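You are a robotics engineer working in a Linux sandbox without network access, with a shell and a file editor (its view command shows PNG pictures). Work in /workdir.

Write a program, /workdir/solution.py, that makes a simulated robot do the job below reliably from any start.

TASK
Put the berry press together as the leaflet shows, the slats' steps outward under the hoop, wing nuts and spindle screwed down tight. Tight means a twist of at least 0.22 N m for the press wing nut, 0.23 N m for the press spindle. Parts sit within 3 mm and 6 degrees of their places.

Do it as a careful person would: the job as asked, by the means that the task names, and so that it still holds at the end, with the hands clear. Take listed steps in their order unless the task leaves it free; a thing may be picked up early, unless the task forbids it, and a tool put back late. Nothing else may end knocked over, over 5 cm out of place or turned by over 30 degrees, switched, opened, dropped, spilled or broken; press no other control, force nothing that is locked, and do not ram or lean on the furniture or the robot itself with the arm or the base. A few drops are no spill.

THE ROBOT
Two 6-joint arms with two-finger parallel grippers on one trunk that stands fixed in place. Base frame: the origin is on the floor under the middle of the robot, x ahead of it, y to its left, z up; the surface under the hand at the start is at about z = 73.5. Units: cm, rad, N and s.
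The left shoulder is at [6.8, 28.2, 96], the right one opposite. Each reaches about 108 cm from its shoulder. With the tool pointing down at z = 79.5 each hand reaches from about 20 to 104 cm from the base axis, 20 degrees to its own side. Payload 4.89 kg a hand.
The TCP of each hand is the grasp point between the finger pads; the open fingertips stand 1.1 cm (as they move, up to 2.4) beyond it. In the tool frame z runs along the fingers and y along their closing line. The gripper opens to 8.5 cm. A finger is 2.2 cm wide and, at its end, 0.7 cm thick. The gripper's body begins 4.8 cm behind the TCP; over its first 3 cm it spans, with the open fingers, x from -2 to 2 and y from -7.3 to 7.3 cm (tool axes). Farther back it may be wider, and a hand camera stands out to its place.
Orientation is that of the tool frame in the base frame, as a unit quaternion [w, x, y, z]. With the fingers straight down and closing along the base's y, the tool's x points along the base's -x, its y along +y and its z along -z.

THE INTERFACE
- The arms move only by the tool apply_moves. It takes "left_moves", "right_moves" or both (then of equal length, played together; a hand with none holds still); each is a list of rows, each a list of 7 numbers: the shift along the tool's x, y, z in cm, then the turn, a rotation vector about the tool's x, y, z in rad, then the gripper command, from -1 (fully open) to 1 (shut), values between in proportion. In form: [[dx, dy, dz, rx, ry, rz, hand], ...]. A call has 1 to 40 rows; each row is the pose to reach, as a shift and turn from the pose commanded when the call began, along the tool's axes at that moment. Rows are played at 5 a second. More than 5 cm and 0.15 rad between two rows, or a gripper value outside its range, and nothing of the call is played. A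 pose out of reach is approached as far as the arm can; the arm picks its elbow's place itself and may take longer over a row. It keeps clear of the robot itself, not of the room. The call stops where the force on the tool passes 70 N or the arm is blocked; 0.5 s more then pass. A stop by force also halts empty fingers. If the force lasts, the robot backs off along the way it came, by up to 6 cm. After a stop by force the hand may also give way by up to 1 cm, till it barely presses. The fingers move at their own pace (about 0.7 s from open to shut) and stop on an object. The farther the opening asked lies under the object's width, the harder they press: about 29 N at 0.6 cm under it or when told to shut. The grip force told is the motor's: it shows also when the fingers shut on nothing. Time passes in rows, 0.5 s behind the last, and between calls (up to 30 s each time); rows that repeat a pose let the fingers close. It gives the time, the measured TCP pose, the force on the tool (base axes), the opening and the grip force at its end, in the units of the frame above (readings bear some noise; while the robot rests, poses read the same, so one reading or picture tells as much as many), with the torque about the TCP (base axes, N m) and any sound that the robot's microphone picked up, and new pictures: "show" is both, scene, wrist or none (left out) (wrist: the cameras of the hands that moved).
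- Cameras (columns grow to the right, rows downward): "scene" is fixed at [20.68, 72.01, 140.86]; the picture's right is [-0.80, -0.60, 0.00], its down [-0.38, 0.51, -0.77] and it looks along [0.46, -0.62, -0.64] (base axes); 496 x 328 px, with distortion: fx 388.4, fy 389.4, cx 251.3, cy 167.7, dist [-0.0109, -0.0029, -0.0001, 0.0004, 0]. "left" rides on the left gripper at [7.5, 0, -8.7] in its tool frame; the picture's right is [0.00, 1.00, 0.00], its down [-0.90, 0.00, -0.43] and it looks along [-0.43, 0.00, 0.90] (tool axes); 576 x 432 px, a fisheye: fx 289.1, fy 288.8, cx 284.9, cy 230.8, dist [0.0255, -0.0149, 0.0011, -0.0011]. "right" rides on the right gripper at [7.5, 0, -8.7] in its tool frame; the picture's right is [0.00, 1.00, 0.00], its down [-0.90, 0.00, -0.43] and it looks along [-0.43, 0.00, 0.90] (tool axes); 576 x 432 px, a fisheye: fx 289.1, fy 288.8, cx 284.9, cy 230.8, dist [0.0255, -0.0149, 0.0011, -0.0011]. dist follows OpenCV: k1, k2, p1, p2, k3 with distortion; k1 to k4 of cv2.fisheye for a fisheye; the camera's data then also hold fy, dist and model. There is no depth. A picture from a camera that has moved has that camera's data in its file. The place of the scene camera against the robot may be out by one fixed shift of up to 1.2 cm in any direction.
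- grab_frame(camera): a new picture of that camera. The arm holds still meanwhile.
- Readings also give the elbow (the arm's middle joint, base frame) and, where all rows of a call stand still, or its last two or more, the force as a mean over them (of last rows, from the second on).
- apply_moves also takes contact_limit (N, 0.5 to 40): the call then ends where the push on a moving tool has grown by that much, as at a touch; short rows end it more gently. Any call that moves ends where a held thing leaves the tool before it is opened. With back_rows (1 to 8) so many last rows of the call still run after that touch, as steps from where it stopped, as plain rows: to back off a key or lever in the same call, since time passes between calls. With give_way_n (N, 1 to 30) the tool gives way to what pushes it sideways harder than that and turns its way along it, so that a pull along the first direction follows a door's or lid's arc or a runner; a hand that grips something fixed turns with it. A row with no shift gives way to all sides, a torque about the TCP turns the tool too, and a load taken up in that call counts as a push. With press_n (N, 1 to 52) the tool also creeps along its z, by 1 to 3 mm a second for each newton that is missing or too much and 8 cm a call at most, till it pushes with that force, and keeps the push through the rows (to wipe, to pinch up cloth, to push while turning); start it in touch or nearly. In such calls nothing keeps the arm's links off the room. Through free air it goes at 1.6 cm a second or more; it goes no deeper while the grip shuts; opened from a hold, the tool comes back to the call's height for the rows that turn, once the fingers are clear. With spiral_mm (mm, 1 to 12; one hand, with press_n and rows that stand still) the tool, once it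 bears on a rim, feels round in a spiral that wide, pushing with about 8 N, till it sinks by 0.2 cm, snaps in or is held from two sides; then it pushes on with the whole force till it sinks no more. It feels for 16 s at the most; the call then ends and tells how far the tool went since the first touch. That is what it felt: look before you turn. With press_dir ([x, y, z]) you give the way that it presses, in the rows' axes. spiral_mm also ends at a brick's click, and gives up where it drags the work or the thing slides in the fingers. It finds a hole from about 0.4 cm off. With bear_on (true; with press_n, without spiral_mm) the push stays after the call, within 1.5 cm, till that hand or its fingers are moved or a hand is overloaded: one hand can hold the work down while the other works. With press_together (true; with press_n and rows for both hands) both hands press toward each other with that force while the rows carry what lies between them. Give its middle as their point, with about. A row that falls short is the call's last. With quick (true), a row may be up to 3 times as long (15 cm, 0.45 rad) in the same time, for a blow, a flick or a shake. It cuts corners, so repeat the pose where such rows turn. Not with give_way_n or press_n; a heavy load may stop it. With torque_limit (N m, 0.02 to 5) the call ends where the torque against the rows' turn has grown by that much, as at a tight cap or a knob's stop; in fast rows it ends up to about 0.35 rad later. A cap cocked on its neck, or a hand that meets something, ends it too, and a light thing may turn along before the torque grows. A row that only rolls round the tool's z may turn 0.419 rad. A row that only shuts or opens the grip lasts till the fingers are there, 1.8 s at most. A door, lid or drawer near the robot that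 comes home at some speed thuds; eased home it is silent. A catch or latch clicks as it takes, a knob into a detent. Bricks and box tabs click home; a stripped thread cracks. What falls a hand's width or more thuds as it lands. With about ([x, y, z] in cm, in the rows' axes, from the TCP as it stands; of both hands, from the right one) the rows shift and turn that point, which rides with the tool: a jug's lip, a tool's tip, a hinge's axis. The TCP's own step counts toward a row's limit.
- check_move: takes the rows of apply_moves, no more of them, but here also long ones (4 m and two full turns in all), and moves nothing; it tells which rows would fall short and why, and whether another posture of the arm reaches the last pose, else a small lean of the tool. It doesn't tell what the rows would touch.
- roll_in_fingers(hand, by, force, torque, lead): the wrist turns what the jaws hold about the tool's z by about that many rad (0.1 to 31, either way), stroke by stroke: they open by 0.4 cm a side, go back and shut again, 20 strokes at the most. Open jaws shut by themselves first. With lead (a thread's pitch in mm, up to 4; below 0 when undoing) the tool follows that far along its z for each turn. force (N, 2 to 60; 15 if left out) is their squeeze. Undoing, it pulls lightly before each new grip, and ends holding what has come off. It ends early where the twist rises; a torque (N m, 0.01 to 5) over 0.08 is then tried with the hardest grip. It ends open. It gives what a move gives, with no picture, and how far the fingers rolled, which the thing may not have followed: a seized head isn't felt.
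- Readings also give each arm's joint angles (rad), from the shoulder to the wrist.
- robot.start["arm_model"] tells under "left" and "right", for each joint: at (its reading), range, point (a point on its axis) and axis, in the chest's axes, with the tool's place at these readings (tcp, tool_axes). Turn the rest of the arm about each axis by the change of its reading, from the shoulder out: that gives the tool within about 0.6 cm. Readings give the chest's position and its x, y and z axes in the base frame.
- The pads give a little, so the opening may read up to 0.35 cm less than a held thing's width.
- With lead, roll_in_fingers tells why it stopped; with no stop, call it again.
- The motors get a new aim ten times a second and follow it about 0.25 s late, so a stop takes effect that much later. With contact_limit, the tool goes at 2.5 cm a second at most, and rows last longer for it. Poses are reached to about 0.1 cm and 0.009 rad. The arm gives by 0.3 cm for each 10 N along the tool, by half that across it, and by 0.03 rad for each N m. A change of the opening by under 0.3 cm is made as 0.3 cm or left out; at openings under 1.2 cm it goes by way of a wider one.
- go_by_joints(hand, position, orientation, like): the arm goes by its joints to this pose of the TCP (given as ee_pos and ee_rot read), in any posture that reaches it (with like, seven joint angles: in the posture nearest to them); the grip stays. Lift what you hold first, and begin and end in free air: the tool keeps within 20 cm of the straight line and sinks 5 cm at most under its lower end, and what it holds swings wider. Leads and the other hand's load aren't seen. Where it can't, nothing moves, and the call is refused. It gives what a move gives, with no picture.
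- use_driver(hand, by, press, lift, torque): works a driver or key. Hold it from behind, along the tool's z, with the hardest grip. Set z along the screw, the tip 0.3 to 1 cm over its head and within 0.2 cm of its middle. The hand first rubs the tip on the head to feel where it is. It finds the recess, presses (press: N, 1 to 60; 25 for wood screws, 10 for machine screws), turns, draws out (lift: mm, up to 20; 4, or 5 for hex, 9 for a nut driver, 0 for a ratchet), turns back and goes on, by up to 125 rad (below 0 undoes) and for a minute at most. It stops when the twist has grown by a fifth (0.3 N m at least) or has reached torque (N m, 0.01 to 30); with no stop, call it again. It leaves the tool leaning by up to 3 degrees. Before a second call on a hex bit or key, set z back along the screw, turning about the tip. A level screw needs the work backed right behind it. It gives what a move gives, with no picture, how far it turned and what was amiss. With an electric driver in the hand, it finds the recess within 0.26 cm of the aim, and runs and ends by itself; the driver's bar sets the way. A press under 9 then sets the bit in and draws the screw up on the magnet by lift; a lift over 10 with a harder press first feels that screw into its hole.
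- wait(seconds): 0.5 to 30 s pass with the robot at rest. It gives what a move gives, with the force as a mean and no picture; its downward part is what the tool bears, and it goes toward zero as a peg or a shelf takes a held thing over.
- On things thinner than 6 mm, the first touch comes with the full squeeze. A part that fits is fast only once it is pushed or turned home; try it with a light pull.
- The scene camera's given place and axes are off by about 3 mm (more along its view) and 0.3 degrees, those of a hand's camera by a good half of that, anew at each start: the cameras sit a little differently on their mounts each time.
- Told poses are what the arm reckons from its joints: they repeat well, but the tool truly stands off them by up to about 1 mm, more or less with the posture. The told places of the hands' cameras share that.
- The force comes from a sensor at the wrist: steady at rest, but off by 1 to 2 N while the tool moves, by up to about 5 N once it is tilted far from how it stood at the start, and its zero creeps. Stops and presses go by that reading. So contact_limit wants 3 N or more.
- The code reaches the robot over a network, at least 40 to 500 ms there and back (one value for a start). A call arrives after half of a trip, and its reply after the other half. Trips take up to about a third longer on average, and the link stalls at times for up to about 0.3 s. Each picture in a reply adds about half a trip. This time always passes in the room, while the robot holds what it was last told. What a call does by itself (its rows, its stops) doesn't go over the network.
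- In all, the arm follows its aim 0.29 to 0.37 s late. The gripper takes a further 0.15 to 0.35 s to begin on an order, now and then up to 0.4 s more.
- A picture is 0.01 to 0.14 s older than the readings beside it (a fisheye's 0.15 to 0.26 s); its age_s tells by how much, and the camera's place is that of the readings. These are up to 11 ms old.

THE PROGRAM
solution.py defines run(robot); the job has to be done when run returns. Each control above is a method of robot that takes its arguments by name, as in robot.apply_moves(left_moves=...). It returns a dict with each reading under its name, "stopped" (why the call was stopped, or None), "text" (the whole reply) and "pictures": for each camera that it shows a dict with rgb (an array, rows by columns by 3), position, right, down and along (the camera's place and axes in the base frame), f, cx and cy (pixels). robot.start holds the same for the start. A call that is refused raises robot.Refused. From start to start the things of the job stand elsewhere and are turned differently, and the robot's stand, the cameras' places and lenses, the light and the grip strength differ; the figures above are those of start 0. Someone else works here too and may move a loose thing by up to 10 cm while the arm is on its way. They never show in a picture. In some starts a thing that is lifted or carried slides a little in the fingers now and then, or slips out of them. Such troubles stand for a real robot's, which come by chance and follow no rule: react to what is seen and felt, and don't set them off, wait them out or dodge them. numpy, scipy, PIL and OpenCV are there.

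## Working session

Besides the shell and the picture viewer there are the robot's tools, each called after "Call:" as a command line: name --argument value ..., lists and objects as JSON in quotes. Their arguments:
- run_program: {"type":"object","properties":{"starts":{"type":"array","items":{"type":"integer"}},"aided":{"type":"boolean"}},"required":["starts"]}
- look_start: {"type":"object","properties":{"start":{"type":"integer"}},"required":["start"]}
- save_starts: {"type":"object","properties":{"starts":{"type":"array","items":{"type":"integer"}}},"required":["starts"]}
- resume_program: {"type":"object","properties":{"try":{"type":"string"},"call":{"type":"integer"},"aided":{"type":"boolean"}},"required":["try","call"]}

Start 0 reads:
t: 0.0
left_ee_pos: [52.39, 31.31, 109.38]
left_ee_rot: [0.001, 0.0, 1.0, -0.001]
left_contact_force: [0.0, 0.0, 0.2]
left_moment: [0.01, 0.0, -0.01]
left_opening: 8.51
left_finger_force: 0.2
left_joint angles: [-0.061, -0.077, 0.0, 1.772, 1.695, 1.569, -0.061]
left_elbow: [2.81, 41.12, 138.4]
right_ee_pos: [55.17, -9.76, 110.16]
right_ee_rot: [0.001, 0.001, 1.0, 0.001]
right_contact_force: [0.0, 0.0, 0.0]
right_moment: [0.01, 0.0, 0.0]
right_opening: 8.51
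right_finger_force: 0.2
right_joint angles: [0.351, 0.194, 0.0, 1.463, 1.658, 1.569, 0.351]
right_elbow: [13.4, -38.49, 137.69]
chest position: [0.0, 0.01, 95.99]
chest axes: [[1.0, -0.0004, 0.0], [0.0004, 1.0, 0.0], [0.0, 0.0, 1.0]]
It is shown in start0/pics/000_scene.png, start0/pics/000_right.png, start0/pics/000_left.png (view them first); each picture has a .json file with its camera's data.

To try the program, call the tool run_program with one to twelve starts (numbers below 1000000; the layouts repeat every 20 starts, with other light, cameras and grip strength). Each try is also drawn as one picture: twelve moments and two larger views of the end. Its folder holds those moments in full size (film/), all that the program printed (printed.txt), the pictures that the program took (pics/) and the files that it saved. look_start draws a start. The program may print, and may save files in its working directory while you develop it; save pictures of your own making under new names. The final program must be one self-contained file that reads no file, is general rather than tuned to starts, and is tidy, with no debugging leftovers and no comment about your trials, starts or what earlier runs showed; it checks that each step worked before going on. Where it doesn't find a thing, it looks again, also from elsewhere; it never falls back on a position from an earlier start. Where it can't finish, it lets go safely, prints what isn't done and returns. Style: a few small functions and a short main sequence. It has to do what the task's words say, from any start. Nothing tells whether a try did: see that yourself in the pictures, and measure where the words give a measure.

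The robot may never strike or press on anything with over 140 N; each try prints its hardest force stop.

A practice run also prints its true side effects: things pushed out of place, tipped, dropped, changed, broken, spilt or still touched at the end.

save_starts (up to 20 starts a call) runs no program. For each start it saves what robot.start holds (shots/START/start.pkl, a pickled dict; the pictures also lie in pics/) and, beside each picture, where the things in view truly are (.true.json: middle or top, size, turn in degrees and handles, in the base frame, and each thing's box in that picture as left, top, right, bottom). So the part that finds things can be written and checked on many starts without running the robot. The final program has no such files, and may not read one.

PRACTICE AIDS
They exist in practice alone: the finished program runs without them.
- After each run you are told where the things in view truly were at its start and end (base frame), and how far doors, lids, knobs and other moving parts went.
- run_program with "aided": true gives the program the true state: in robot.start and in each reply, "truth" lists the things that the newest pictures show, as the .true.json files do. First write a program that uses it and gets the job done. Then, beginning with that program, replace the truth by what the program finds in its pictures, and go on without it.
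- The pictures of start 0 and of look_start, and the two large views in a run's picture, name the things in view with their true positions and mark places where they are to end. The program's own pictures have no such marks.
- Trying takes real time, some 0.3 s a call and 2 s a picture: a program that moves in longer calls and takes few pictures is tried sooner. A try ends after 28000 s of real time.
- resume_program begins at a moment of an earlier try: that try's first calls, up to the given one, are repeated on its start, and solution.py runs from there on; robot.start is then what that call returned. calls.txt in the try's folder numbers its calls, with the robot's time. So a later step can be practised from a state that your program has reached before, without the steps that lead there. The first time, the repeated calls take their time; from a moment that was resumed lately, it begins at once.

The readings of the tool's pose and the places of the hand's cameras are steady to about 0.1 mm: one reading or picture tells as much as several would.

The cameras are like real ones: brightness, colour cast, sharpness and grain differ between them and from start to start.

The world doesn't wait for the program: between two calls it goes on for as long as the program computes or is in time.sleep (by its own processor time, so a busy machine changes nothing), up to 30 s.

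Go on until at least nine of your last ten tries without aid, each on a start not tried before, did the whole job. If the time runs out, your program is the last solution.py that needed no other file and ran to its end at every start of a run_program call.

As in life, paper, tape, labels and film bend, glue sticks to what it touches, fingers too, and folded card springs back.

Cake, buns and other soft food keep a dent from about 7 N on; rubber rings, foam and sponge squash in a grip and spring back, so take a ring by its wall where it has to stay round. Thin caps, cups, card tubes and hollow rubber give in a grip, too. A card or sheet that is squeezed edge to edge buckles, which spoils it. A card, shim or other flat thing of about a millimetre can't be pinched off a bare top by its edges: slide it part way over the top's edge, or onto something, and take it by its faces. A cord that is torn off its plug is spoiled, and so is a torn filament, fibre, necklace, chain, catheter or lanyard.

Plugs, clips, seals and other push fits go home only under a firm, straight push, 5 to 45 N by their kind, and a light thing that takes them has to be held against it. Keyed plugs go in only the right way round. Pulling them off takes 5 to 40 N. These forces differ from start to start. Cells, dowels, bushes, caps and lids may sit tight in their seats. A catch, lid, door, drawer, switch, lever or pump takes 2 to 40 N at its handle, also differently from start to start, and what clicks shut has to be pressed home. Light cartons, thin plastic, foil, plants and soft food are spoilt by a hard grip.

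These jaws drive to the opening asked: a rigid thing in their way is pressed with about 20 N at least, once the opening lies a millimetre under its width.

```bash
cd /workdir; ls -laR . | head -50; for f in start0/pics/*.json; do echo $f; cat $f; echo; done; nproc; free -g; python3 -V
```

```text
.:
total 16
drwxr-xr-x  4 agent agent 4096 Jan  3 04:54 .
drwxr-xr-x 22 root  root  4096 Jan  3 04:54 ..
drwxr-xr-x  2 agent agent 4096 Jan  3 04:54 pics
drwxr-xr-x  3 agent agent 4096 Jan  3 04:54 start0

./pics:
total 8
drwxr-xr-x 2 agent agent 4096 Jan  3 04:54 .
drwxr-xr-x 4 agent agent 4096 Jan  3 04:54 ..

./start0:
total 12
drwxr-xr-x 3 agent agent 4096 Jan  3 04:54 .
drwxr-xr-x 4 agent agent 4096 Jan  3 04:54 ..
drwxr-xr-x 2 agent agent 4096 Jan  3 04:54 pics

./start0/pics:
total 1132
drwxr-xr-x 2 agent agent   4096 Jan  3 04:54 .
drwxr-xr-x 3 agent agent   4096 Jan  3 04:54 ..
-rw-r--r-- 1 agent agent    270 Jan  1  1970 000_left.json
-rw-r--r-- 1 agent agent 412697 Jan  1  1970 000_left.png
-rw-r--r-- 1 agent agent    268 Jan  1  1970 000_right.json
-rw-r--r-- 1 agent agent 416132 Jan  1  1970 000_right.png
-rw-r--r-- 1 agent agent    277 Jan  1  1970 000_scene.json
-rw-r--r-- 1 agent agent 303700 Jan  1  1970 000_scene.png
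start0/pics/000_left.json
{"position": [44.94, 31.35, 118.15], "right": [0.0014, 1.0, -0.0019], "down": [0.902, -0.0004, 0.4317], "along": [0.4317, -0.0023, -0.902], "f": 289.1, "cx": 284.9, "cy": 230.8, "fy": 288.8, "dist": [0.0255, -0.0149, 0.0011, -0.0011], "model": "fisheye", "age_s": 0.179}
start0/pics/000_right.json
{"position": [47.65, -9.93, 118.81], "right": [0.0022, 1.0, 0.0013], "down": [0.902, -0.0026, 0.4317], "along": [0.4317, 0.0003, -0.902], "f": 289.1, "cx": 284.9, "cy": 230.8, "fy": 288.8, "dist": [0.0255, -0.0149, 0.0011, -0.0011], "model": "fisheye", "age_s": 0.206}
start0/pics/000_scene.json
{"position": [20.68, 72.01, 140.86], "right": [-0.7994, -0.6008, 0.0], "down": [-0.3825, 0.5089, -0.7711], "along": [0.4633, -0.6164, -0.6367], "f": 388.4, "cx": 251.3, "cy": 167.7, "fy": 389.4, "dist": [-0.0109, -0.0029, -0.0001, 0.0004, 0], "model": "radial", "age_s": 0.105}
2
               total        used        free      shared  buff/cache   available
Mem:               3           0           3           0           0           3
Swap:              0           0           0
Python 3.13.15
```

View /workdir/start0/pics/000_scene.png

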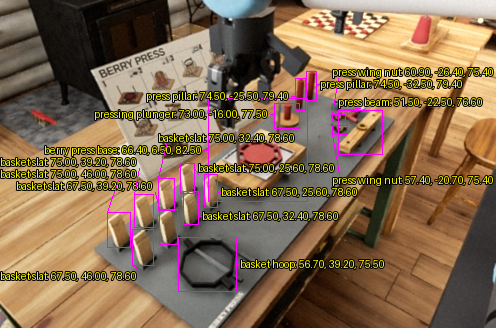

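View /workdir/start0/pics/000_right.png

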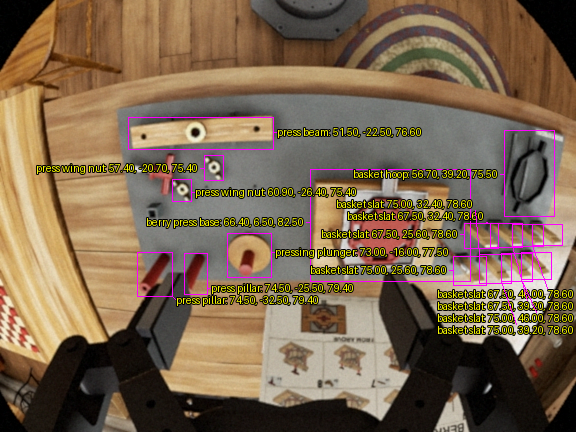

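View /workdir/start0/pics/000_left.png

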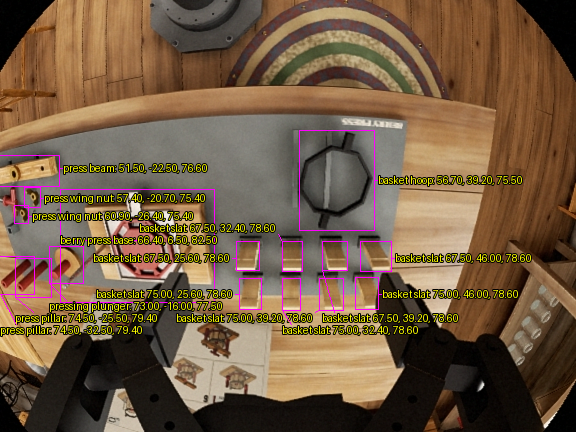

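Call:
save_starts --starts '[0,1,2,3,4,5,6,7,8,9,10,11,12,13,14,15,16,17,18,19]'

```text
shots/0: start.pkl, pics/000_scene.true.json, pics/000_right.true.json, pics/000_left.true.json
shots/1: start.pkl, pics/000_scene.true.json, pics/000_right.true.json, pics/000_left.true.json
shots/2: start.pkl, pics/000_scene.true.json, pics/000_right.true.json, pics/000_left.true.json
shots/3: start.pkl, pics/000_scene.true.json, pics/000_right.true.json, pics/000_left.true.json
shots/4: start.pkl, pics/000_scene.true.json, pics/000_right.true.json, pics/000_left.true.json
shots/5: start.pkl, pics/000_scene.true.json, pics/000_right.true.json, pics/000_left.true.json
shots/6: start.pkl, pics/000_scene.true.json, pics/000_right.true.json, pics/000_left.true.json
shots/7: start.pkl, pics/000_scene.true.json, pics/000_right.true.json, pics/000_left.true.json
shots/8: start.pkl, pics/000_scene.true.json, pics/000_right.true.json, pics/000_left.true.json
shots/9: start.pkl, pics/000_scene.true.json, pics/000_right.true.json, pics/000_left.true.json
shots/10: start.pkl, pics/000_scene.true.json, pics/000_right.true.json, pics/000_left.true.json
shots/11: start.pkl, pics/000_scene.true.json, pics/000_right.true.json, pics/000_left.true.json
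shots/12: start.pkl, pics/000_scene.true.json, pics/000_right.true.json, pics/000_left.true.json
shots/13: start.pkl, pics/000_scene.true.json, pics/000_right.true.json, pics/000_left.true.json
shots/14: start.pkl, pics/000_scene.true.json, pics/000_right.true.json, pics/000_left.true.json
shots/15: start.pkl, pics/000_scene.true.json, pics/000_right.true.json, pics/000_left.true.json
shots/16: start.pkl, pics/000_scene.true.json, pics/000_right.true.json, pics/000_left.true.json
shots/17: start.pkl, pics/000_scene.true.json, pics/000_right.true.json, pics/000_left.true.json
shots/18: start.pkl, pics/000_scene.true.json, pics/000_right.true.json, pics/000_left.true.json
shots/19: start.pkl, pics/000_scene.true.json, pics/000_right.true.json, pics/000_left.true.json
```

```bash
cd /workdir; ls shots/0 shots/0/pics; cat shots/0/pics/000_right.true.json; python3 -c "
import pickle
d=pickle.load(open('shots/0/start.pkl','rb'))
for k,v in d.items():
    if k=='pictures':
        for c,p in v.items(): print(c,{a:(b if a!='rgb' else b.shape) for a,b in p.items()})
    else: print(k,repr(v))
"
```

```text
shots/0:
pics
start.pkl

shots/0/pics:
000_left.json
000_left.png
000_left.true.json
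000_right.json
000_right.png
000_right.true.json
000_scene.json
000_scene.png
000_scene.true.json
{"time_s": 0.0, "things": [{"name": "berry press base", "centre": [66.4, 6.5, 82.5], "size": [23.0, 17.8, 16.2], "yaw": -90.0, "tilt": 0, "foot_top_z": [74.4, 90.6], "box": [310, 169, 470, 281]}, {"name": "basket slat", "centre": [67.5, 46.0, 78.6], "size": [1.1, 2.8, 8.5], "yaw": 180.0, "tilt": 0, "foot_top_z": [74.4, 82.9], "box": [532, 224, 562, 245]}, {"name": "basket slat", "centre": [67.5, 39.2, 78.6], "size": [1.1, 2.8, 8.5], "yaw": 180.0, "tilt": 0, "foot_top_z": [74.4, 82.9], "box": [512, 224, 543, 246]}, {"name": "basket slat", "centre": [67.5, 32.4, 78.6], "size": [1.1, 2.8, 8.5], "yaw": 180.0, "tilt": 0, "foot_top_z": [74.4, 82.9], "box": [490, 223, 522, 247]}, {"name": "basket slat", "centre": [67.5, 25.6, 78.6], "size": [1.1, 2.8, 8.5], "yaw": 180.0, "tilt": 0, "foot_top_z": [74.4, 82.9], "box": [464, 223, 498, 248]}, {"name": "basket slat", "centre": [75.0, 46.0, 78.6], "size": [1.1, 2.8, 8.5], "yaw": 180.0, "tilt": 0, "foot_top_z": [74.4, 82.9], "box": [521, 252, 551, 279]}, {"name": "basket slat", "centre": [75.0, 39.2, 78.6], "size": [1.1, 2.8, 8.5], "yaw": 180.0, "tilt": 0, "foot_top_z": [74.4, 82.9], "box": [501, 253, 532, 281]}, {"name": "basket slat", "centre": [75.0, 32.4, 78.6], "size": [1.1, 2.8, 8.5], "yaw": 180.0, "tilt": 0, "foot_top_z": [74.4, 82.9], "box": [479, 254, 511, 283]}, {"name": "basket slat", "centre": [75.0, 25.6, 78.6], "size": [1.1, 2.8, 8.5], "yaw": 180.0, "tilt": 0, "foot_top_z": [74.4, 82.9], "box": [453, 256, 486, 285]}, {"name": "basket hoop", "centre": [56.7, 39.2, 75.5], "size": [10.8, 16.0, 1.4], "yaw": 78.0, "tilt": 4, "foot_top_z": [74.1, 76.9], "box": [504, 130, 554, 216]}, {"name": "pressing plunger", "centre": [73.0, -16.0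, 77.5], "size": [7.6, 7.6, 6.2], "yaw": -90.0, "tilt": 0, "foot_top_z": [74.4, 80.6], "box": [227, 233, 271, 277]}, {"name": "press pillar", "centre": [74.5, -25.5, 79.4], "size": [2.2, 2.2, 10.0], "yaw": -90.0, "tilt": 0, "foot_top_z": [74.4, 84.4], "box": [184, 253, 207, 294]}, {"name": "press pillar", "centre": [74.5, -32.5, 79.4], "size": [2.2, 2.2, 10.0], "yaw": -90.0, "tilt": 0, "foot_top_z": [74.4, 84.4], "box": [137, 252, 172, 296]}, {"name": "press beam", "centre": [51.5, -22.5, 76.6], "size": [22.0, 3.4, 2.8], "yaw": -90.0, "tilt": 0, "foot_top_z": [75.2, 78.0], "box": [128, 117, 273, 149]}, {"name": "press wing nut", "centre": [60.9, -26.4, 75.4], "size": [4.2, 1.8, 2.1], "yaw": 33.0, "tilt": 0, "foot_top_z": [74.4, 76.5], "box": [172, 179, 191, 201]}, {"name": "press wing nut", "centre": [57.4, -20.7, 75.4], "size": [4.2, 1.8, 2.1], "yaw": -151.0, "tilt": 0, "foot_top_z": [74.4, 76.5], "box": [204, 155, 223, 180]}]}stopped None
text 't: 0.0\nleft_ee_pos: [52.39, 31.31, 109.38]\nleft_ee_rot: [0.001, 0.0, 1.0, -0.001]\nleft_contact_force: [0.0, 0.0, 0.2]\nleft_moment: [0.01, 0.0, -0.01]\nleft_opening: 8.51\nleft_finger_force: 0.2\nleft_joint angles: [-0.061, -0.077, 0.0, 1.772, 1.695, 1.569, -0.061]\nleft_elbow: [2.81, 41.12, 138.4]\nright_ee_pos: [55.17, -9.76, 110.16]\nright_ee_rot: [0.001, 0.001, 1.0, 0.001]\nright_contact_force: [0.0, 0.0, 0.0]\nright_moment: [0.01, 0.0, 0.0]\nright_opening: 8.51\nright_finger_force: 0.2\nright_joint angles: [0.351, 0.194, 0.0, 1.463, 1.658, 1.569, 0.351]\nright_elbow: [13.4, -38.49, 137.69]\nchest position: [0.0, 0.01, 95.99]\nchest axes: [[1.0, -0.0004, 0.0], [0.0004, 1.0, 0.0], [0.0, 0.0, 1.0]]'
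t 0.0
left_ee_pos [52.39, 31.31, 109.38]
left_ee_rot [0.001, 0.0, 1.0, -0.001]
left_contact_force [0.0, 0.0, 0.2]
left_moment [0.01, 0.0, -0.01]
left_opening 8.51
left_finger_force 0.2
left_joint angles [-0.061, -0.077, 0.0, 1.772, 1.695, 1.569, -0.061]
left_elbow [2.81, 41.12, 138.4]
right_ee_pos [55.17, -9.76, 110.16]
right_ee_rot [0.001, 0.001, 1.0, 0.001]
right_contact_force [0.0, 0.0, 0.0]
right_moment [0.01, 0.0, 0.0]
right_opening 8.51
right_finger_force 0.2
right_joint angles [0.351, 0.194, 0.0, 1.463, 1.658, 1.569, 0.351]
right_elbow [13.4, -38.49, 137.69]
chest position [0.0, 0.01, 95.99]
chest axes [[1.0, -0.0004, 0.0], [0.0004, 1.0, 0.0], [0.0, 0.0, 1.0]]
scene {'position': array([ 20.68,  72.01, 140.86]), 'right': array([-0.7994, -0.6008,  0.    ]), 'down': array([-0.3825,  0.5089, -0.7711]), 'along': array([ 0.4633, -0.6164, -0.6367]), 'f': 388.4, 'cx': 251.3, 'cy': 167.7, 'fy': 389.4, 'dist': array([-0.0109, -0.0029, -0.0001,  0.0004,  0.    ]), 'model': 'radial', 'age_s': 0.105, 'rgb': (328, 496, 3)}
right {'position': array([ 47.65,  -9.93, 118.81]), 'right': array([0.0022, 1.    , 0.0013]), 'down': array([ 0.902 , -0.0026,  0.4317]), 'along': array([ 4.317e-01,  3.000e-04, -9.020e-01]), 'f': 289.1, 'cx': 284.9, 'cy': 230.8, 'fy': 288.8, 'dist': array([ 0.0255, -0.0149,  0.0011, -0.0011]), 'model': 'fisheye', 'age_s': 0.206, 'rgb': (432, 576, 3)}
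left {'position': array([ 44.94,  31.35, 118.15]), 'right': array([ 0.0014,  1.    , -0.0019]), 'down': array([ 9.020e-01, -4.000e-04,  4.317e-01]), 'along': array([ 0.4317, -0.0023, -0.902 ]), 'f': 289.1, 'cx': 284.9, 'cy': 230.8, 'fy': 288.8, 'dist': array([ 0.0255, -0.0149,  0.0011, -0.0011]), 'model': 'fisheye', 'age_s': 0.179, 'rgb': (432, 576, 3)}
arm_model {'left': {'at': [-0.06039, -0.07697, 0.00017, 1.77081, 1.69489, 1.56905, -0.06056], 'range': [[-2.96706, 2.96706], [-1.65806, 1.95477], [0.0, 0.0], [0.03491, 2.86234], [-1.15192, 4.76475], [-2.96706, 2.96706], [-3.05433, 3.05433]], 'point': [[6.0, 42.0, 0.0], [6.83, 28.23, 0.0], [6.83, 28.23, 0.0], [2.78, 41.1, 42.37], [41.61, 43.45, 37.56], [42.38, 30.77, 37.56], [52.37, 31.36, 27.57]], 'axis': [[0.0, 0.0, -1.0], [-0.0603, 0.9982, 0.0], [0.0, 0.0, 0.0], [-0.0603, 0.9982, 0.0], [0.0603, -0.9982, 0.0], [0.9982, 0.0603, 0.001], [-0.0011, 0.0017, 1.0]], 'slides': [False, False, False, False, False, False, False], 'tcp': [52.39, 31.34, 13.37], 'tool_axes': [[-1.0, 0.0002, -0.0011], [0.0002, 1.0, -0.0017], [0.0011, -0.0017, -1.0]]}, 'right': {'at': [0.35046, 0.19373, 0.0, 1.46293, 1.65806, 1.56975, 0.35151], 'range': [[-2.96706, 2.96706], [-1.65806, 1.95477], [0.0, 0.0], [0.03491, 2.86234], [-1.15192, 4.76475], [-2.96706, 2.96706], [-3.05433, 3.05433]], 'point': [[6.0, -42.0, 0.0], [1.26, -29.04, 0.0], [1.26, -29.04, 0.0], [13.44, -38.53, 41.71], [50.12, -25.12, 38.35], [45.76, -13.2, 38.35], [55.16, -9.75, 28.36]], 'axis': [[0.0, 0.0, 1.0], [-0.3434, 0.9392, 0.0], [0.0, 0.0, 0.0], [-0.3434, 0.9392, 0.0], [0.3434, -0.9392, 0.0], [-0.9392, -0.3434, -0.0015], [0.001, 0.0014, -1.0]], 'slides': [False, False, False, False, False, False, False], 'tcp': [55.18, -9.73, 14.16], 'tool_axes': [[-1.0, 0.001, -0.001], [0.001, 1.0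, 0.0014], [0.001, 0.0014, -1.0]]}}
```

```bash
cd /workdir; python3 -c "
from PIL import Image
for cam in ['scene','right','left']:
  for part in range(2):
    ims=[Image.open(f'shots/{i}/pics/000_{cam}.png') for i in range(part*10,part*10+10)]
    w,h=ims[0].size
    M=Image.new('RGB',(w*4,h*3))
    for i,im in enumerate(ims): M.paste(im,((i%4)*w,(i//4)*h))
    M.save(f'/tmp/m_{cam}{part}.png')
"; pip list 2>/dev/null
```

```text
(no output)
```

View /tmp/m_scene0.png

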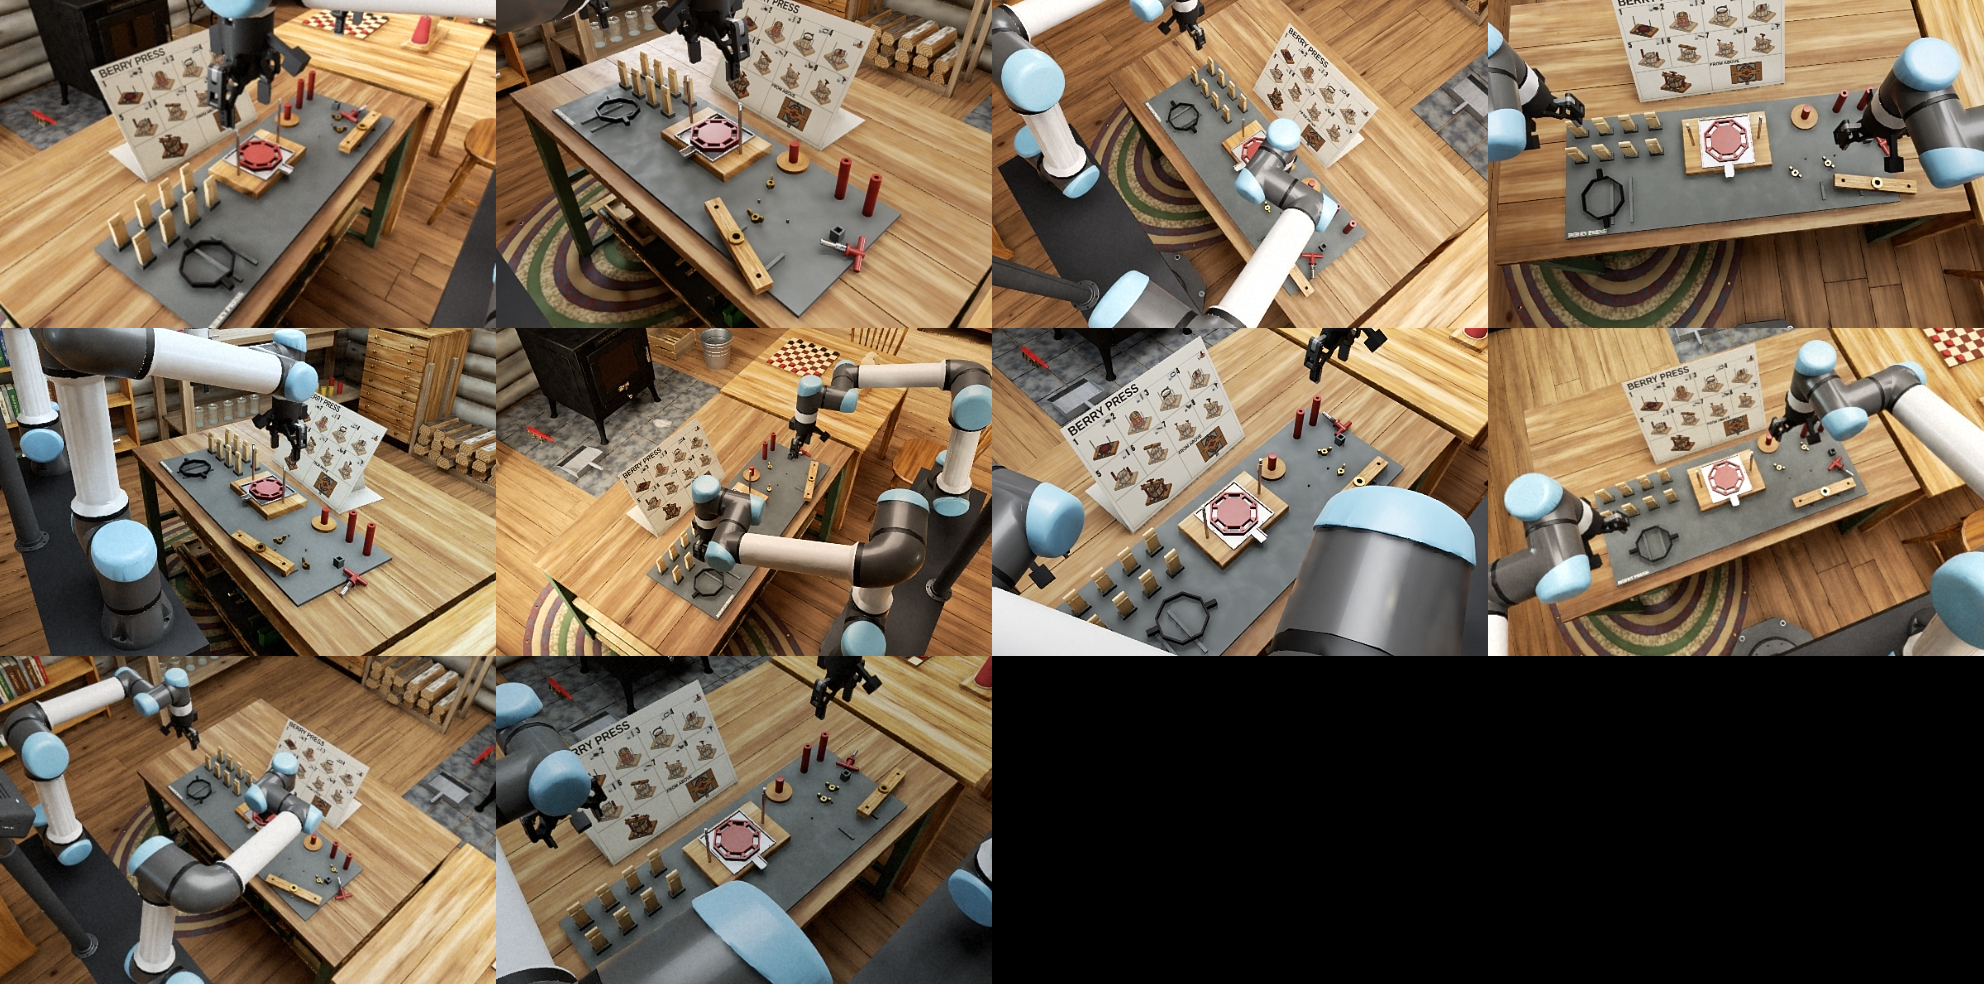

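View /tmp/m_right0.png

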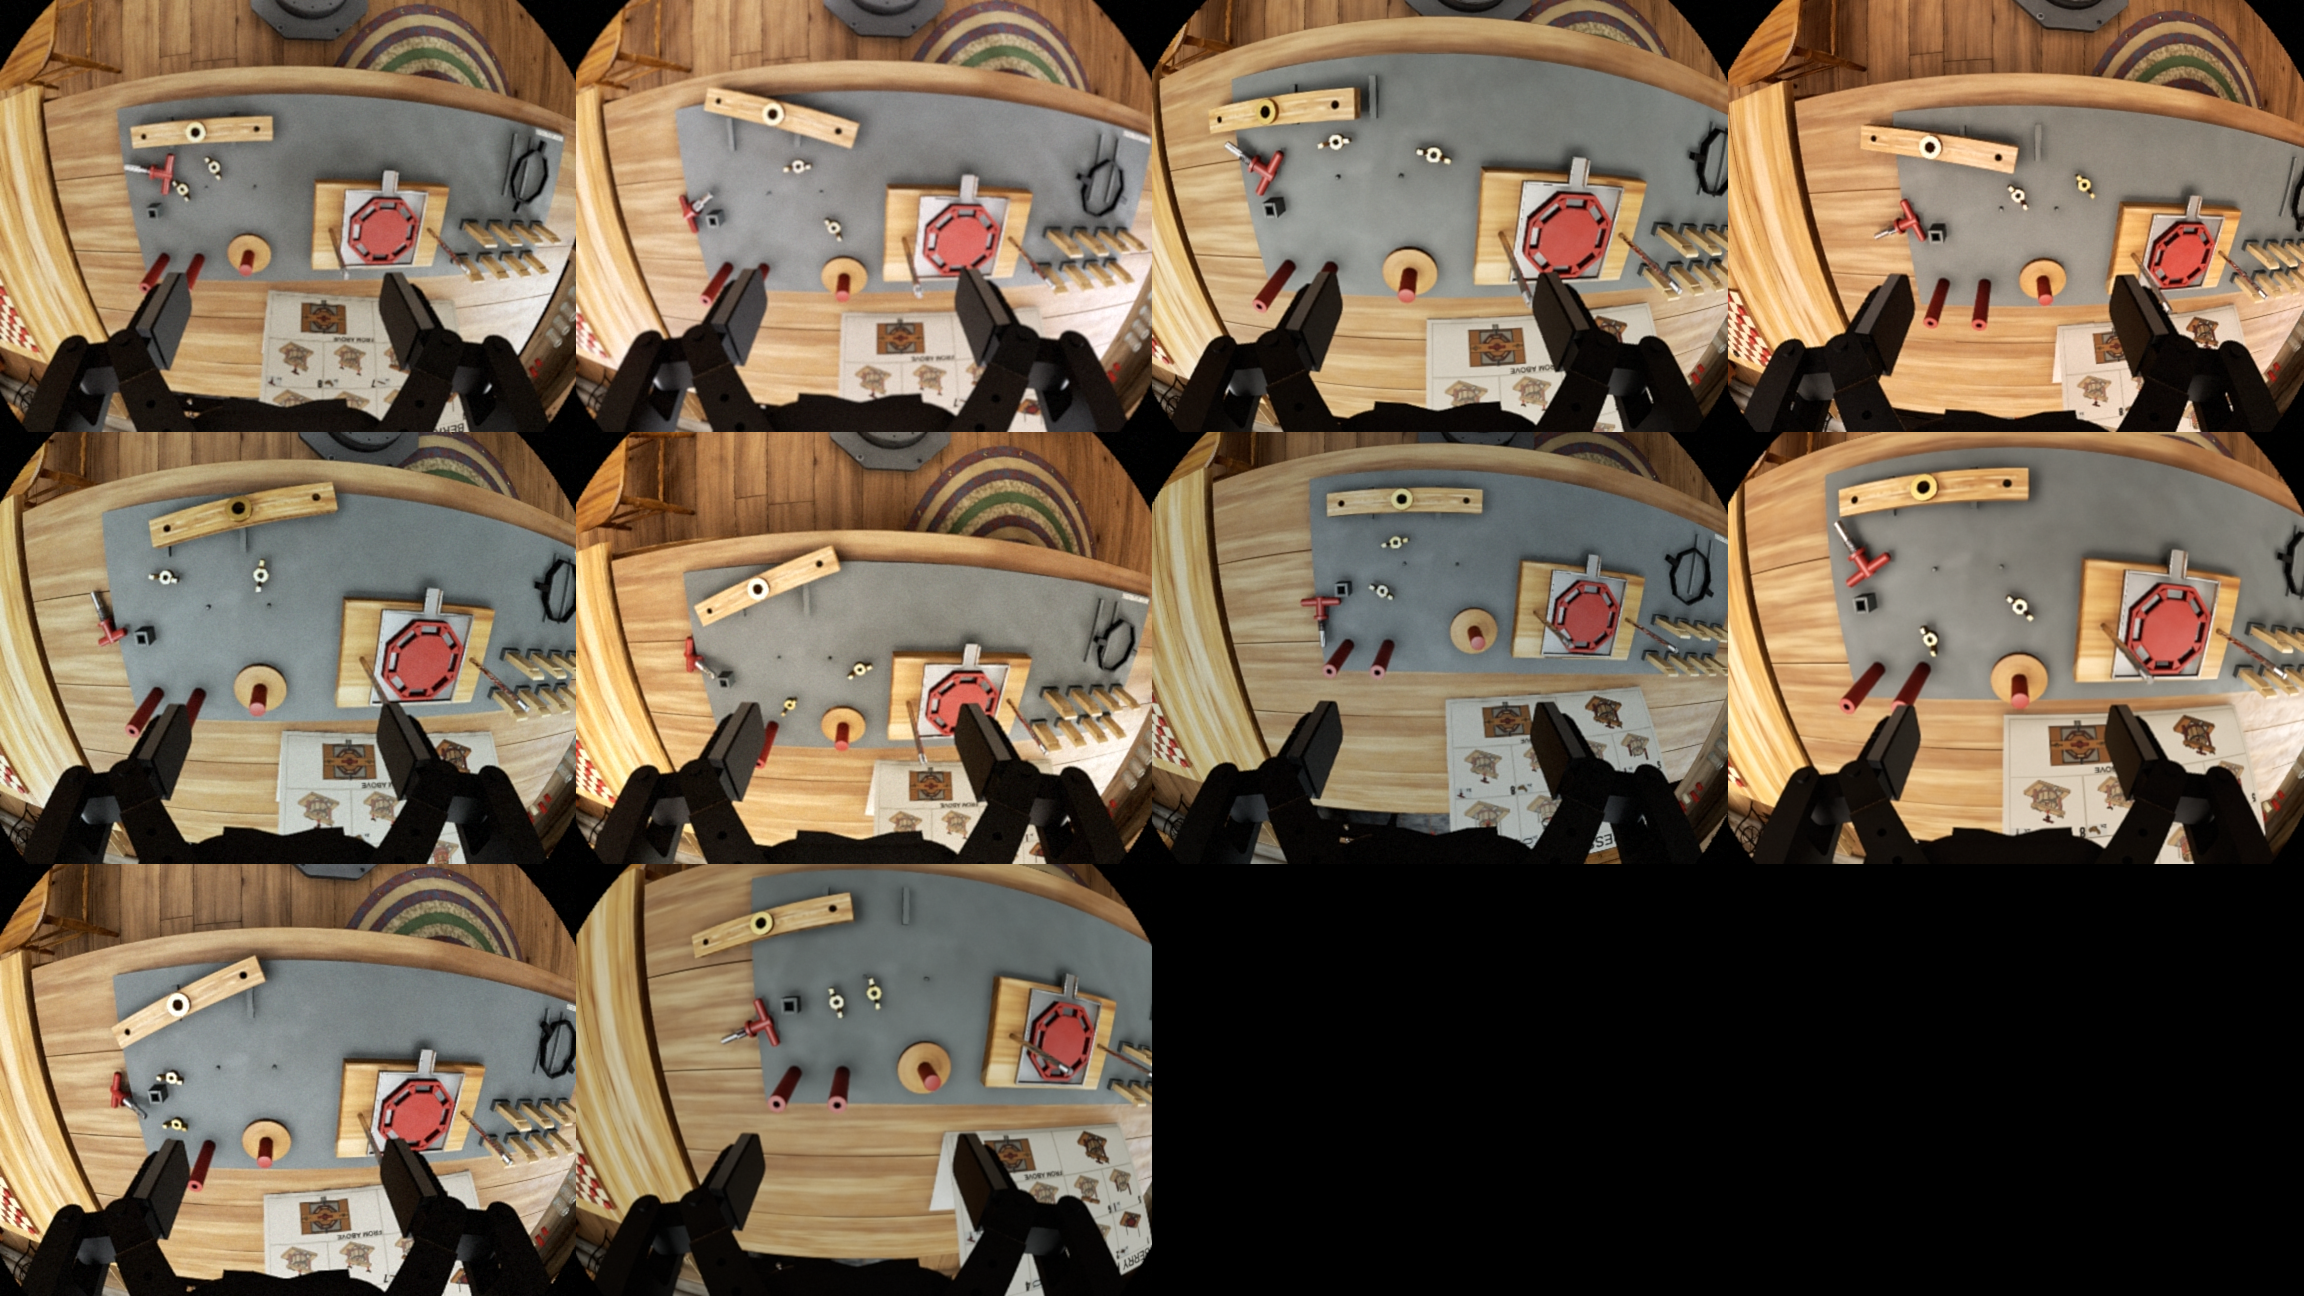

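```bash
cd /workdir; cat > truths.py <<'E'
import json,pickle
def truth(i):
    T={}
    for c in ['scene','right','left']:
        for t in json.load(open(f'shots/{i}/pics/000_{c}.true.json'))['things']:
            T[(t['name'],tuple(t.get('centre',t.get('top',[]))))]=t
    return list(T.values())
if __name__=='__main__':
  for i in range(20):
    d=pickle.load(open(f'shots/{i}/start.pkl','rb'))
    print('==',i,d['left_ee_pos'],d['right_ee_pos'],d['chest position'],d['chest axes'][0],d['pictures']['scene']['position'])
    T=truth(i)
    sl=[t for t in T if t['name']=='basket slat']
    print('  slats',len(sl),sl[0]['size'],sl[0]['foot_top_z'],[(t['centre'][0],t['centre'][1],int(t['yaw'])) for t in sl])
    if i<6:
      for t in T:
        if t['name']!='basket slat': print('  ',*[v for k,v in t.items() if k!='box'])
E
python3 truths.py
```

```text
== 0 [52.39, 31.31, 109.38] [55.17, -9.76, 110.16] [0.0, 0.01, 95.99] [1.0, -0.0004, 0.0] [ 20.68  72.01 140.86]
  slats 8 [1.1, 2.8, 8.5] [74.4, 82.9] [(67.5, 46.0, 180), (67.5, 39.2, 180), (67.5, 32.4, 180), (67.5, 25.6, 180), (75.0, 46.0, 180), (75.0, 39.2, 180), (75.0, 32.4, 180), (75.0, 25.6, 180)]
   berry press base [66.4, 6.5, 82.5] [23.0, 17.8, 16.2] -90.0 0 [74.4, 90.6]
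   basket hoop [56.7, 39.2, 75.5] [10.8, 16.0, 1.4] 78.0 4 [74.1, 76.9]
   pressing plunger [73.0, -16.0, 77.5] [7.6, 7.6, 6.2] -90.0 0 [74.4, 80.6]
   press pillar [74.5, -25.5, 79.4] [2.2, 2.2, 10.0] -90.0 0 [74.4, 84.4]
   press pillar [74.5, -32.5, 79.4] [2.2, 2.2, 10.0] -90.0 0 [74.4, 84.4]
   press beam [51.5, -22.5, 76.6] [22.0, 3.4, 2.8] -90.0 0 [75.2, 78.0]
   press wing nut [60.9, -26.4, 75.4] [4.2, 1.8, 2.1] 33.0 0 [74.4, 76.5]
   press wing nut [57.4, -20.7, 75.4] [4.2, 1.8, 2.1] -151.0 0 [74.4, 76.5]
== 1 [58.74, 38.1, 99.6] [55.36, -8.74, 106.09] [0.02, -0.02, 96.02] [1.0, -0.0004, 0.0] [ 12.32 -59.26 140.88]
  slats 8 [1.1, 2.8, 8.5] [74.4, 82.9] [(67.5, 46.0, 180), (67.5, 39.2, 180), (67.5, 32.4, 180), (67.5, 25.6, 180), (75.0, 46.0, 180), (75.0, 39.2, 180), (75.0, 32.4, 180), (75.0, 25.6, 180)]
   berry press base [66.4, 6.5, 82.5] [23.0, 17.8, 16.2] -90.0 0 [74.4, 90.6]
   basket hoop [58.6, 35.7, 75.6] [10.8, 16.0, 1.4] -14.0 5 [74.3, 76.9]
   pressing plunger [75.5, -11.5, 77.5] [7.6, 7.6, 6.2] -16.0 0 [74.4, 80.6]
   press pillar [74.5, -25.5, 79.4] [2.2, 2.2, 10.0] -90.0 0 [74.4, 84.4]
   press pillar [74.5, -32.5, 79.4] [2.2, 2.2, 10.0] -90.0 0 [74.4, 84.4]
   press beam [49.1, -19.9, 76.5] [22.0, 3.4, 2.8] 72.0 4 [74.4, 78.6]
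   press wing nut [66.4, -12.8, 75.4] [4.2, 1.8, 2.1] 32.0 0 [74.4, 76.5]
   press wing nut [56.8, -17.5, 75.4] [4.2, 1.8, 2.1] 95.0 0 [74.4, 76.5]
== 2 [63.22, 42.31, 103.25] [54.98, -11.01, 99.66] [-0.01, 0.0, 96.0] [1.0, -0.0004, 0.0] [ 21.55 -38.47 210.48]
  slats 8 [1.1, 2.8, 8.5] [74.4, 82.9] [(63.4, 45.2, 179), (63.4, 38.4, 179), (63.3, 31.6, 179), (63.2, 24.8, 179), (70.9, 45.1, 179), (70.9, 38.3, 179), (70.8, 31.5, 179), (70.7, 24.7, 179)]
   berry press base [61.9, 5.7, 82.5] [23.0, 17.8, 16.2] -91.0 0 [74.4, 90.6]
   basket hoop [50.8, 34.8, 75.9] [10.8, 16.0, 1.4] -1.0 0 [75.2, 76.6]
   pressing plunger [69.7, -14.7, 77.5] [7.6, 7.6, 6.2] -71.0 0 [74.4, 80.6]
   press pillar [69.7, -26.4, 79.4] [2.2, 2.2, 10.0] -91.0 0 [74.4, 84.4]
   press pillar [69.6, -33.4, 79.4] [2.2, 2.2, 10.0] -91.0 0 [74.4, 84.4]
   press beam [47.0, -30.5, 76.4] [22.0, 3.4, 2.8] -92.0 5 [74.1, 78.8]
   press wing nut [51.7, -22.8, 75.4] [4.2, 1.8, 2.1] -84.0 0 [74.4, 76.5]
   press wing nut [53.6, -11.3, 75.4] [4.2, 1.8, 2.1] -108.0 0 [74.4, 76.5]
== 3 [69.5, 40.66, 104.74] [58.32, -20.83, 105.15] [0.01, -0.01, 95.99] [1.0, -0.0004, 0.0] [ 31.8    7.56 181.84]
  slats 8 [1.1, 2.8, 8.5] [74.4, 82.9] [(72.5, 46.0, 180), (72.5, 39.2, 180), (72.5, 32.4, 180), (72.5, 25.6, 180), (80.0, 46.0, 180), (80.0, 39.2, 180), (80.0, 32.4, 180), (80.0, 25.6, 180)]
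   berry press base [71.4, 6.5, 82.5] [23.0, 17.8, 16.2] -90.0 0 [74.4, 90.6]
   basket hoop [61.0, 40.1, 75.7] [10.8, 16.0, 1.4] 97.0 6 [74.3, 77.1]
   pressing plunger [78.0, -16.0, 77.5] [7.6, 7.6, 6.2] -90.0 0 [74.4, 80.6]
   press pillar [79.5, -25.5, 79.4] [2.2, 2.2, 10.0] -90.0 0 [74.4, 84.4]
   press pillar [79.5, -32.5, 79.4] [2.2, 2.2, 10.0] -90.0 0 [74.4, 84.4]
   press beam [56.4, -31.2, 76.3] [22.0, 3.4, 2.8] 80.0 5 [74.0, 78.6]
   press wing nut [62.1, -10.9, 75.4] [4.2, 1.8, 2.1] -139.0 0 [74.4, 76.5]
   press wing nut [63.8, -20.1, 75.4] [4.2, 1.8, 2.1] -143.0 0 [74.4, 76.5]
== 4 [52.93, 18.49, 106.6] [54.51, -27.54, 102.0] [-0.01, 0.01, 95.99] [1.0, -0.0004, 0.0] [  -8.86 -109.73  153.95]
  slats 8 [1.1, 2.8, 8.5] [74.4, 82.9] [(62.5, 31.0, 180), (62.5, 24.2, 180), (62.5, 17.4, 180), (62.5, 10.6, 180), (70.0, 31.0, 180), (70.0, 24.2, 180), (70.0, 17.4, 180), (70.0, 10.6, 180)]
   berry press base [61.4, -8.5, 82.5] [23.0, 17.8, 16.2] -90.0 0 [74.4, 90.6]
   basket hoop [50.0, 20.5, 75.9] [10.8, 16.0, 1.4] 0.0 0 [75.2, 76.6]
   pressing plunger [68.0, -31.0, 77.5] [7.6, 7.6, 6.2] -90.0 0 [74.4, 80.6]
   press pillar [69.5, -40.5, 79.4] [2.2, 2.2, 10.0] -90.0 0 [74.4, 84.4]
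   press pillar [69.5, -47.5, 79.4] [2.2, 2.2, 10.0] -90.0 0 [74.4, 84.4]
   press beam [44.0, -32.6, 76.5] [22.0, 3.4, 2.8] 100.0 11 [74.3, 78.6]
   press wing nut [51.6, -42.8, 75.4] [4.2, 1.8, 2.1] -103.0 0 [74.4, 76.5]
   press wing nut [51.9, -30.4, 75.4] [4.2, 1.8, 2.1] -8.0 0 [74.4, 76.5]
== 5 [57.43, 41.62, 104.86] [54.93, -11.06, 105.97] [0.0, 0.01, 95.99] [1.0, -0.0004, 0.0] [  8.23  98.12 219.15]
  slats 8 [1.1, 2.8, 8.5] [74.4, 82.9] [(72.6, 44.8, 180), (72.6, 38.0, 180), (72.5, 31.2, 180), (72.5, 24.4, 180), (80.1, 44.8, 180), (80.1, 38.0, 180), (80.0, 31.2, 180), (80.0, 24.4, 180)]
   berry press base [71.3, 5.3, 82.5] [23.0, 17.8, 16.2] -90.0 0 [74.4, 90.6]
   basket hoop [62.5, 39.6, 75.5] [10.8, 16.0, 1.4] 170.0 4 [74.2, 76.9]
   pressing plunger [78.3, -13.9, 77.5] [7.6, 7.6, 6.2] -84.0 0 [74.4, 80.6]
   press pillar [79.3, -26.7, 79.4] [2.2, 2.2, 10.0] -90.0 0 [74.4, 84.4]
   press pillar [79.3, -33.7, 79.4] [2.2, 2.2, 10.0] -90.0 0 [74.4, 84.4]
   press beam [54.3, -24.6, 76.6] [22.0, 3.4, 2.8] 109.0 0 [75.2, 78.0]
   press wing nut [74.1, -22.7, 75.4] [4.2, 1.8, 2.1] 138.0 0 [74.4, 76.5]
   press wing nut [67.4, -11.1, 75.4] [4.2, 1.8, 2.1] -59.0 0 [74.4, 76.5]
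== 6 [63.04, 49.22, 101.32] [53.95, -15.19, 110.02] [0.0, 0.02, 96.0] [1.0, -0.0004, 0.0] [ 17.34  48.5  168.39]
  slats 8 [1.1, 2.8, 8.5] [74.4, 82.9] [(58.7, 48.3, 179), (58.6, 41.5, 179), (58.5, 34.7, 179), (58.4, 27.9, 179), (66.2, 48.2, 179), (66.1, 41.4, 179), (66.0, 34.6, 179), (65.9, 27.8, 179)]
== 7 [58.33, 30.99, 104.1] [69.79, -23.24, 100.04] [-0.01, 0.02, 96.0] [1.0, -0.0004, 0.0] [ 31.64   6.84 179.51]
  slats 8 [1.1, 2.8, 8.5] [74.4, 82.9] [(72.5, 36.0, 180), (72.5, 29.2, 180), (72.5, 22.4, 180), (72.5, 15.6, 180), (80.0, 36.0, 180), (80.0, 29.2, 180), (80.0, 22.4, 180), (80.0, 15.6, 180)]
== 8 [61.58, 29.99, 109.38] [64.87, -18.22, 103.81] [-0.01, 0.01, 96.01] [1.0, -0.0004, 0.0] [ -2.82 -79.63 225.46]
  slats 8 [1.1, 2.8, 8.5] [74.4, 82.9] [(77.5, 41.0, 180), (77.5, 34.2, 180), (77.5, 27.4, 180), (77.5, 20.6, 180), (85.0, 41.0, 180), (85.0, 34.2, 180), (85.0, 27.4, 180), (85.0, 20.6, 180)]
== 9 [67.38, 23.53, 102.43] [57.04, -37.23, 103.97] [0.01, 0.0, 96.0] [1.0, -0.0004, 0.0] [ 11.24  32.3  169.29]
  slats 8 [1.1, 2.8, 8.5] [74.4, 82.9] [(58.2, 31.7, 179), (58.1, 24.9, 179), (58.1, 18.1, 179), (58.0, 11.3, 179), (65.7, 31.7, 179), (65.6, 24.9, 179), (65.6, 18.1, 179), (65.5, 11.3, 179)]
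== 10 [58.29, 32.42, 101.16] [54.44, -13.32, 104.08] [0.01, 0.01, 95.98] [1.0, -0.0004, 0.0] [ 48.7  -54.16 168.45]
  slats 8 [1.1, 2.8, 8.5] [74.4, 82.9] [(72.2, 45.4, -179), (72.3, 38.6, -179), (72.4, 31.8, -179), (72.5, 25.0, -179), (79.7, 45.5, -179), (79.8, 38.7, -179), (79.9, 32.0, -179), (80.0, 25.2, -179)]
== 11 [52.18, 20.42, 109.56] [56.83, -24.51, 109.58] [0.01, -0.0, 95.98] [1.0, -0.0004, 0.0] [ 41.79   2.87 183.26]
  slats 8 [1.1, 2.8, 8.5] [74.4, 82.9] [(72.5, 36.0, 180), (72.5, 29.2, 180), (72.5, 22.4, 180), (72.5, 15.6, 180), (80.0, 36.0, 180), (80.0, 29.2, 180), (80.0, 22.4, 180), (80.0, 15.6, 180)]
== 12 [51.54, 22.15, 105.97] [58.28, -18.55, 104.58] [0.01, 0.0, 95.99] [1.0, -0.0004, 0.0] [  2.33  69.22 138.11]
  slats 8 [1.1, 2.8, 8.5] [74.4, 82.9] [(57.5, 41.0, 180), (57.5, 34.2, 180), (57.5, 27.4, 180), (57.5, 20.6, 180), (65.0, 41.0, 180), (65.0, 34.2, 180), (65.0, 27.4, 180), (65.0, 20.6, 180)]
== 13 [53.35, 17.12, 101.78] [57.44, -24.76, 107.01] [-0.01, 0.01, 96.01] [1.0, -0.0004, 0.0] [  -6.59 -138.95  187.02]
  slats 8 [1.1, 2.8, 8.5] [74.4, 82.9] [(67.5, 31.0, 180), (67.5, 24.2, 180), (67.5, 17.4, 180), (67.5, 10.6, 180), (75.0, 31.0, 180), (75.0, 24.2, 180), (75.0, 17.4, 180), (75.0, 10.6, 180)]
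== 14 [54.33, 35.26, 107.29] [55.0, -10.94, 105.45] [0.0, 0.01, 96.02] [1.0, -0.0004, 0.0] [ 46.21 -68.29 138.09]
  slats 8 [1.1, 2.8, 8.5] [74.4, 82.9] [(77.5, 51.0, 180), (77.5, 44.2, 180), (77.5, 37.4, 180), (77.5, 30.6, 180), (85.0, 51.0, 180), (85.0, 44.2, 180), (85.0, 37.4, 180), (85.0, 30.6, 180)]
== 15 [60.37, 31.19, 99.98] [54.69, -12.21, 107.52] [-0.01, -0.02, 96.01] [1.0, -0.0004, 0.0] [ 13.84 -67.05 144.74]
  slats 8 [1.1, 2.8, 8.5] [74.4, 82.9] [(58.8, 43.9, 180), (58.8, 37.1, 180), (58.8, 30.3, 180), (58.7, 23.5, 180), (66.3, 43.9, 180), (66.3, 37.1, 180), (66.3, 30.3, 180), (66.2, 23.5, 180)]
== 16 [54.39, 40.0, 107.02] [58.2, -13.7, 107.73] [-0.02, 0.01, 96.0] [1.0, -0.0004, 0.0] [ 24.23  11.72 180.29]
  slats 8 [1.1, 2.8, 8.5] [74.4, 82.9] [(62.5, 46.0, 180), (62.5, 39.2, 180), (62.5, 32.4, 180), (62.5, 25.6, 180), (70.0, 46.0, 180), (70.0, 39.2, 180), (70.0, 32.4, 180), (70.0, 25.6, 180)]
== 17 [68.83, 35.84, 104.15] [64.82, -24.07, 99.69] [0.01, -0.01, 96.0] [1.0, -0.0004, 0.0] [  -5.96 -101.44  157.41]
  slats 8 [1.1, 2.8, 8.5] [74.4, 82.9] [(62.5, 36.0, 180), (62.5, 29.2, 180), (62.5, 22.4, 180), (62.5, 15.6, 180), (70.0, 36.0, 180), (70.0, 29.2, 180), (70.0, 22.4, 180), (70.0, 15.6, 180)]
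== 18 [59.22, 36.33, 107.6] [63.52, -19.97, 102.86] [-0.01, -0.0, 96.02] [1.0, -0.0004, 0.0] [ 10.2  -70.69 116.25]
  slats 8 [1.1, 2.8, 8.5] [74.4, 82.9] [(73.2, 45.9, 180), (73.2, 39.1, 180), (73.2, 32.3, 180), (73.2, 25.5, 180), (80.7, 45.9, 180), (80.7, 39.1, 180), (80.7, 32.3, 180), (80.7, 25.5, 180)]
== 19 [57.32, 21.37, 109.72] [61.96, -38.13, 105.04] [0.01, -0.0, 96.0] [1.0, -0.0004, 0.0] [ 41.71  -0.23 183.91]
  slats 8 [1.1, 2.8, 8.5] [74.4, 82.9] [(73.6, 29.7, 178), (73.4, 22.9, 178), (73.2, 16.1, 178), (72.9, 9.3, 178), (81.1, 29.4, 178), (80.9, 22.6, 178), (80.7, 15.8, 178), (80.4, 9.0, 178)]
```

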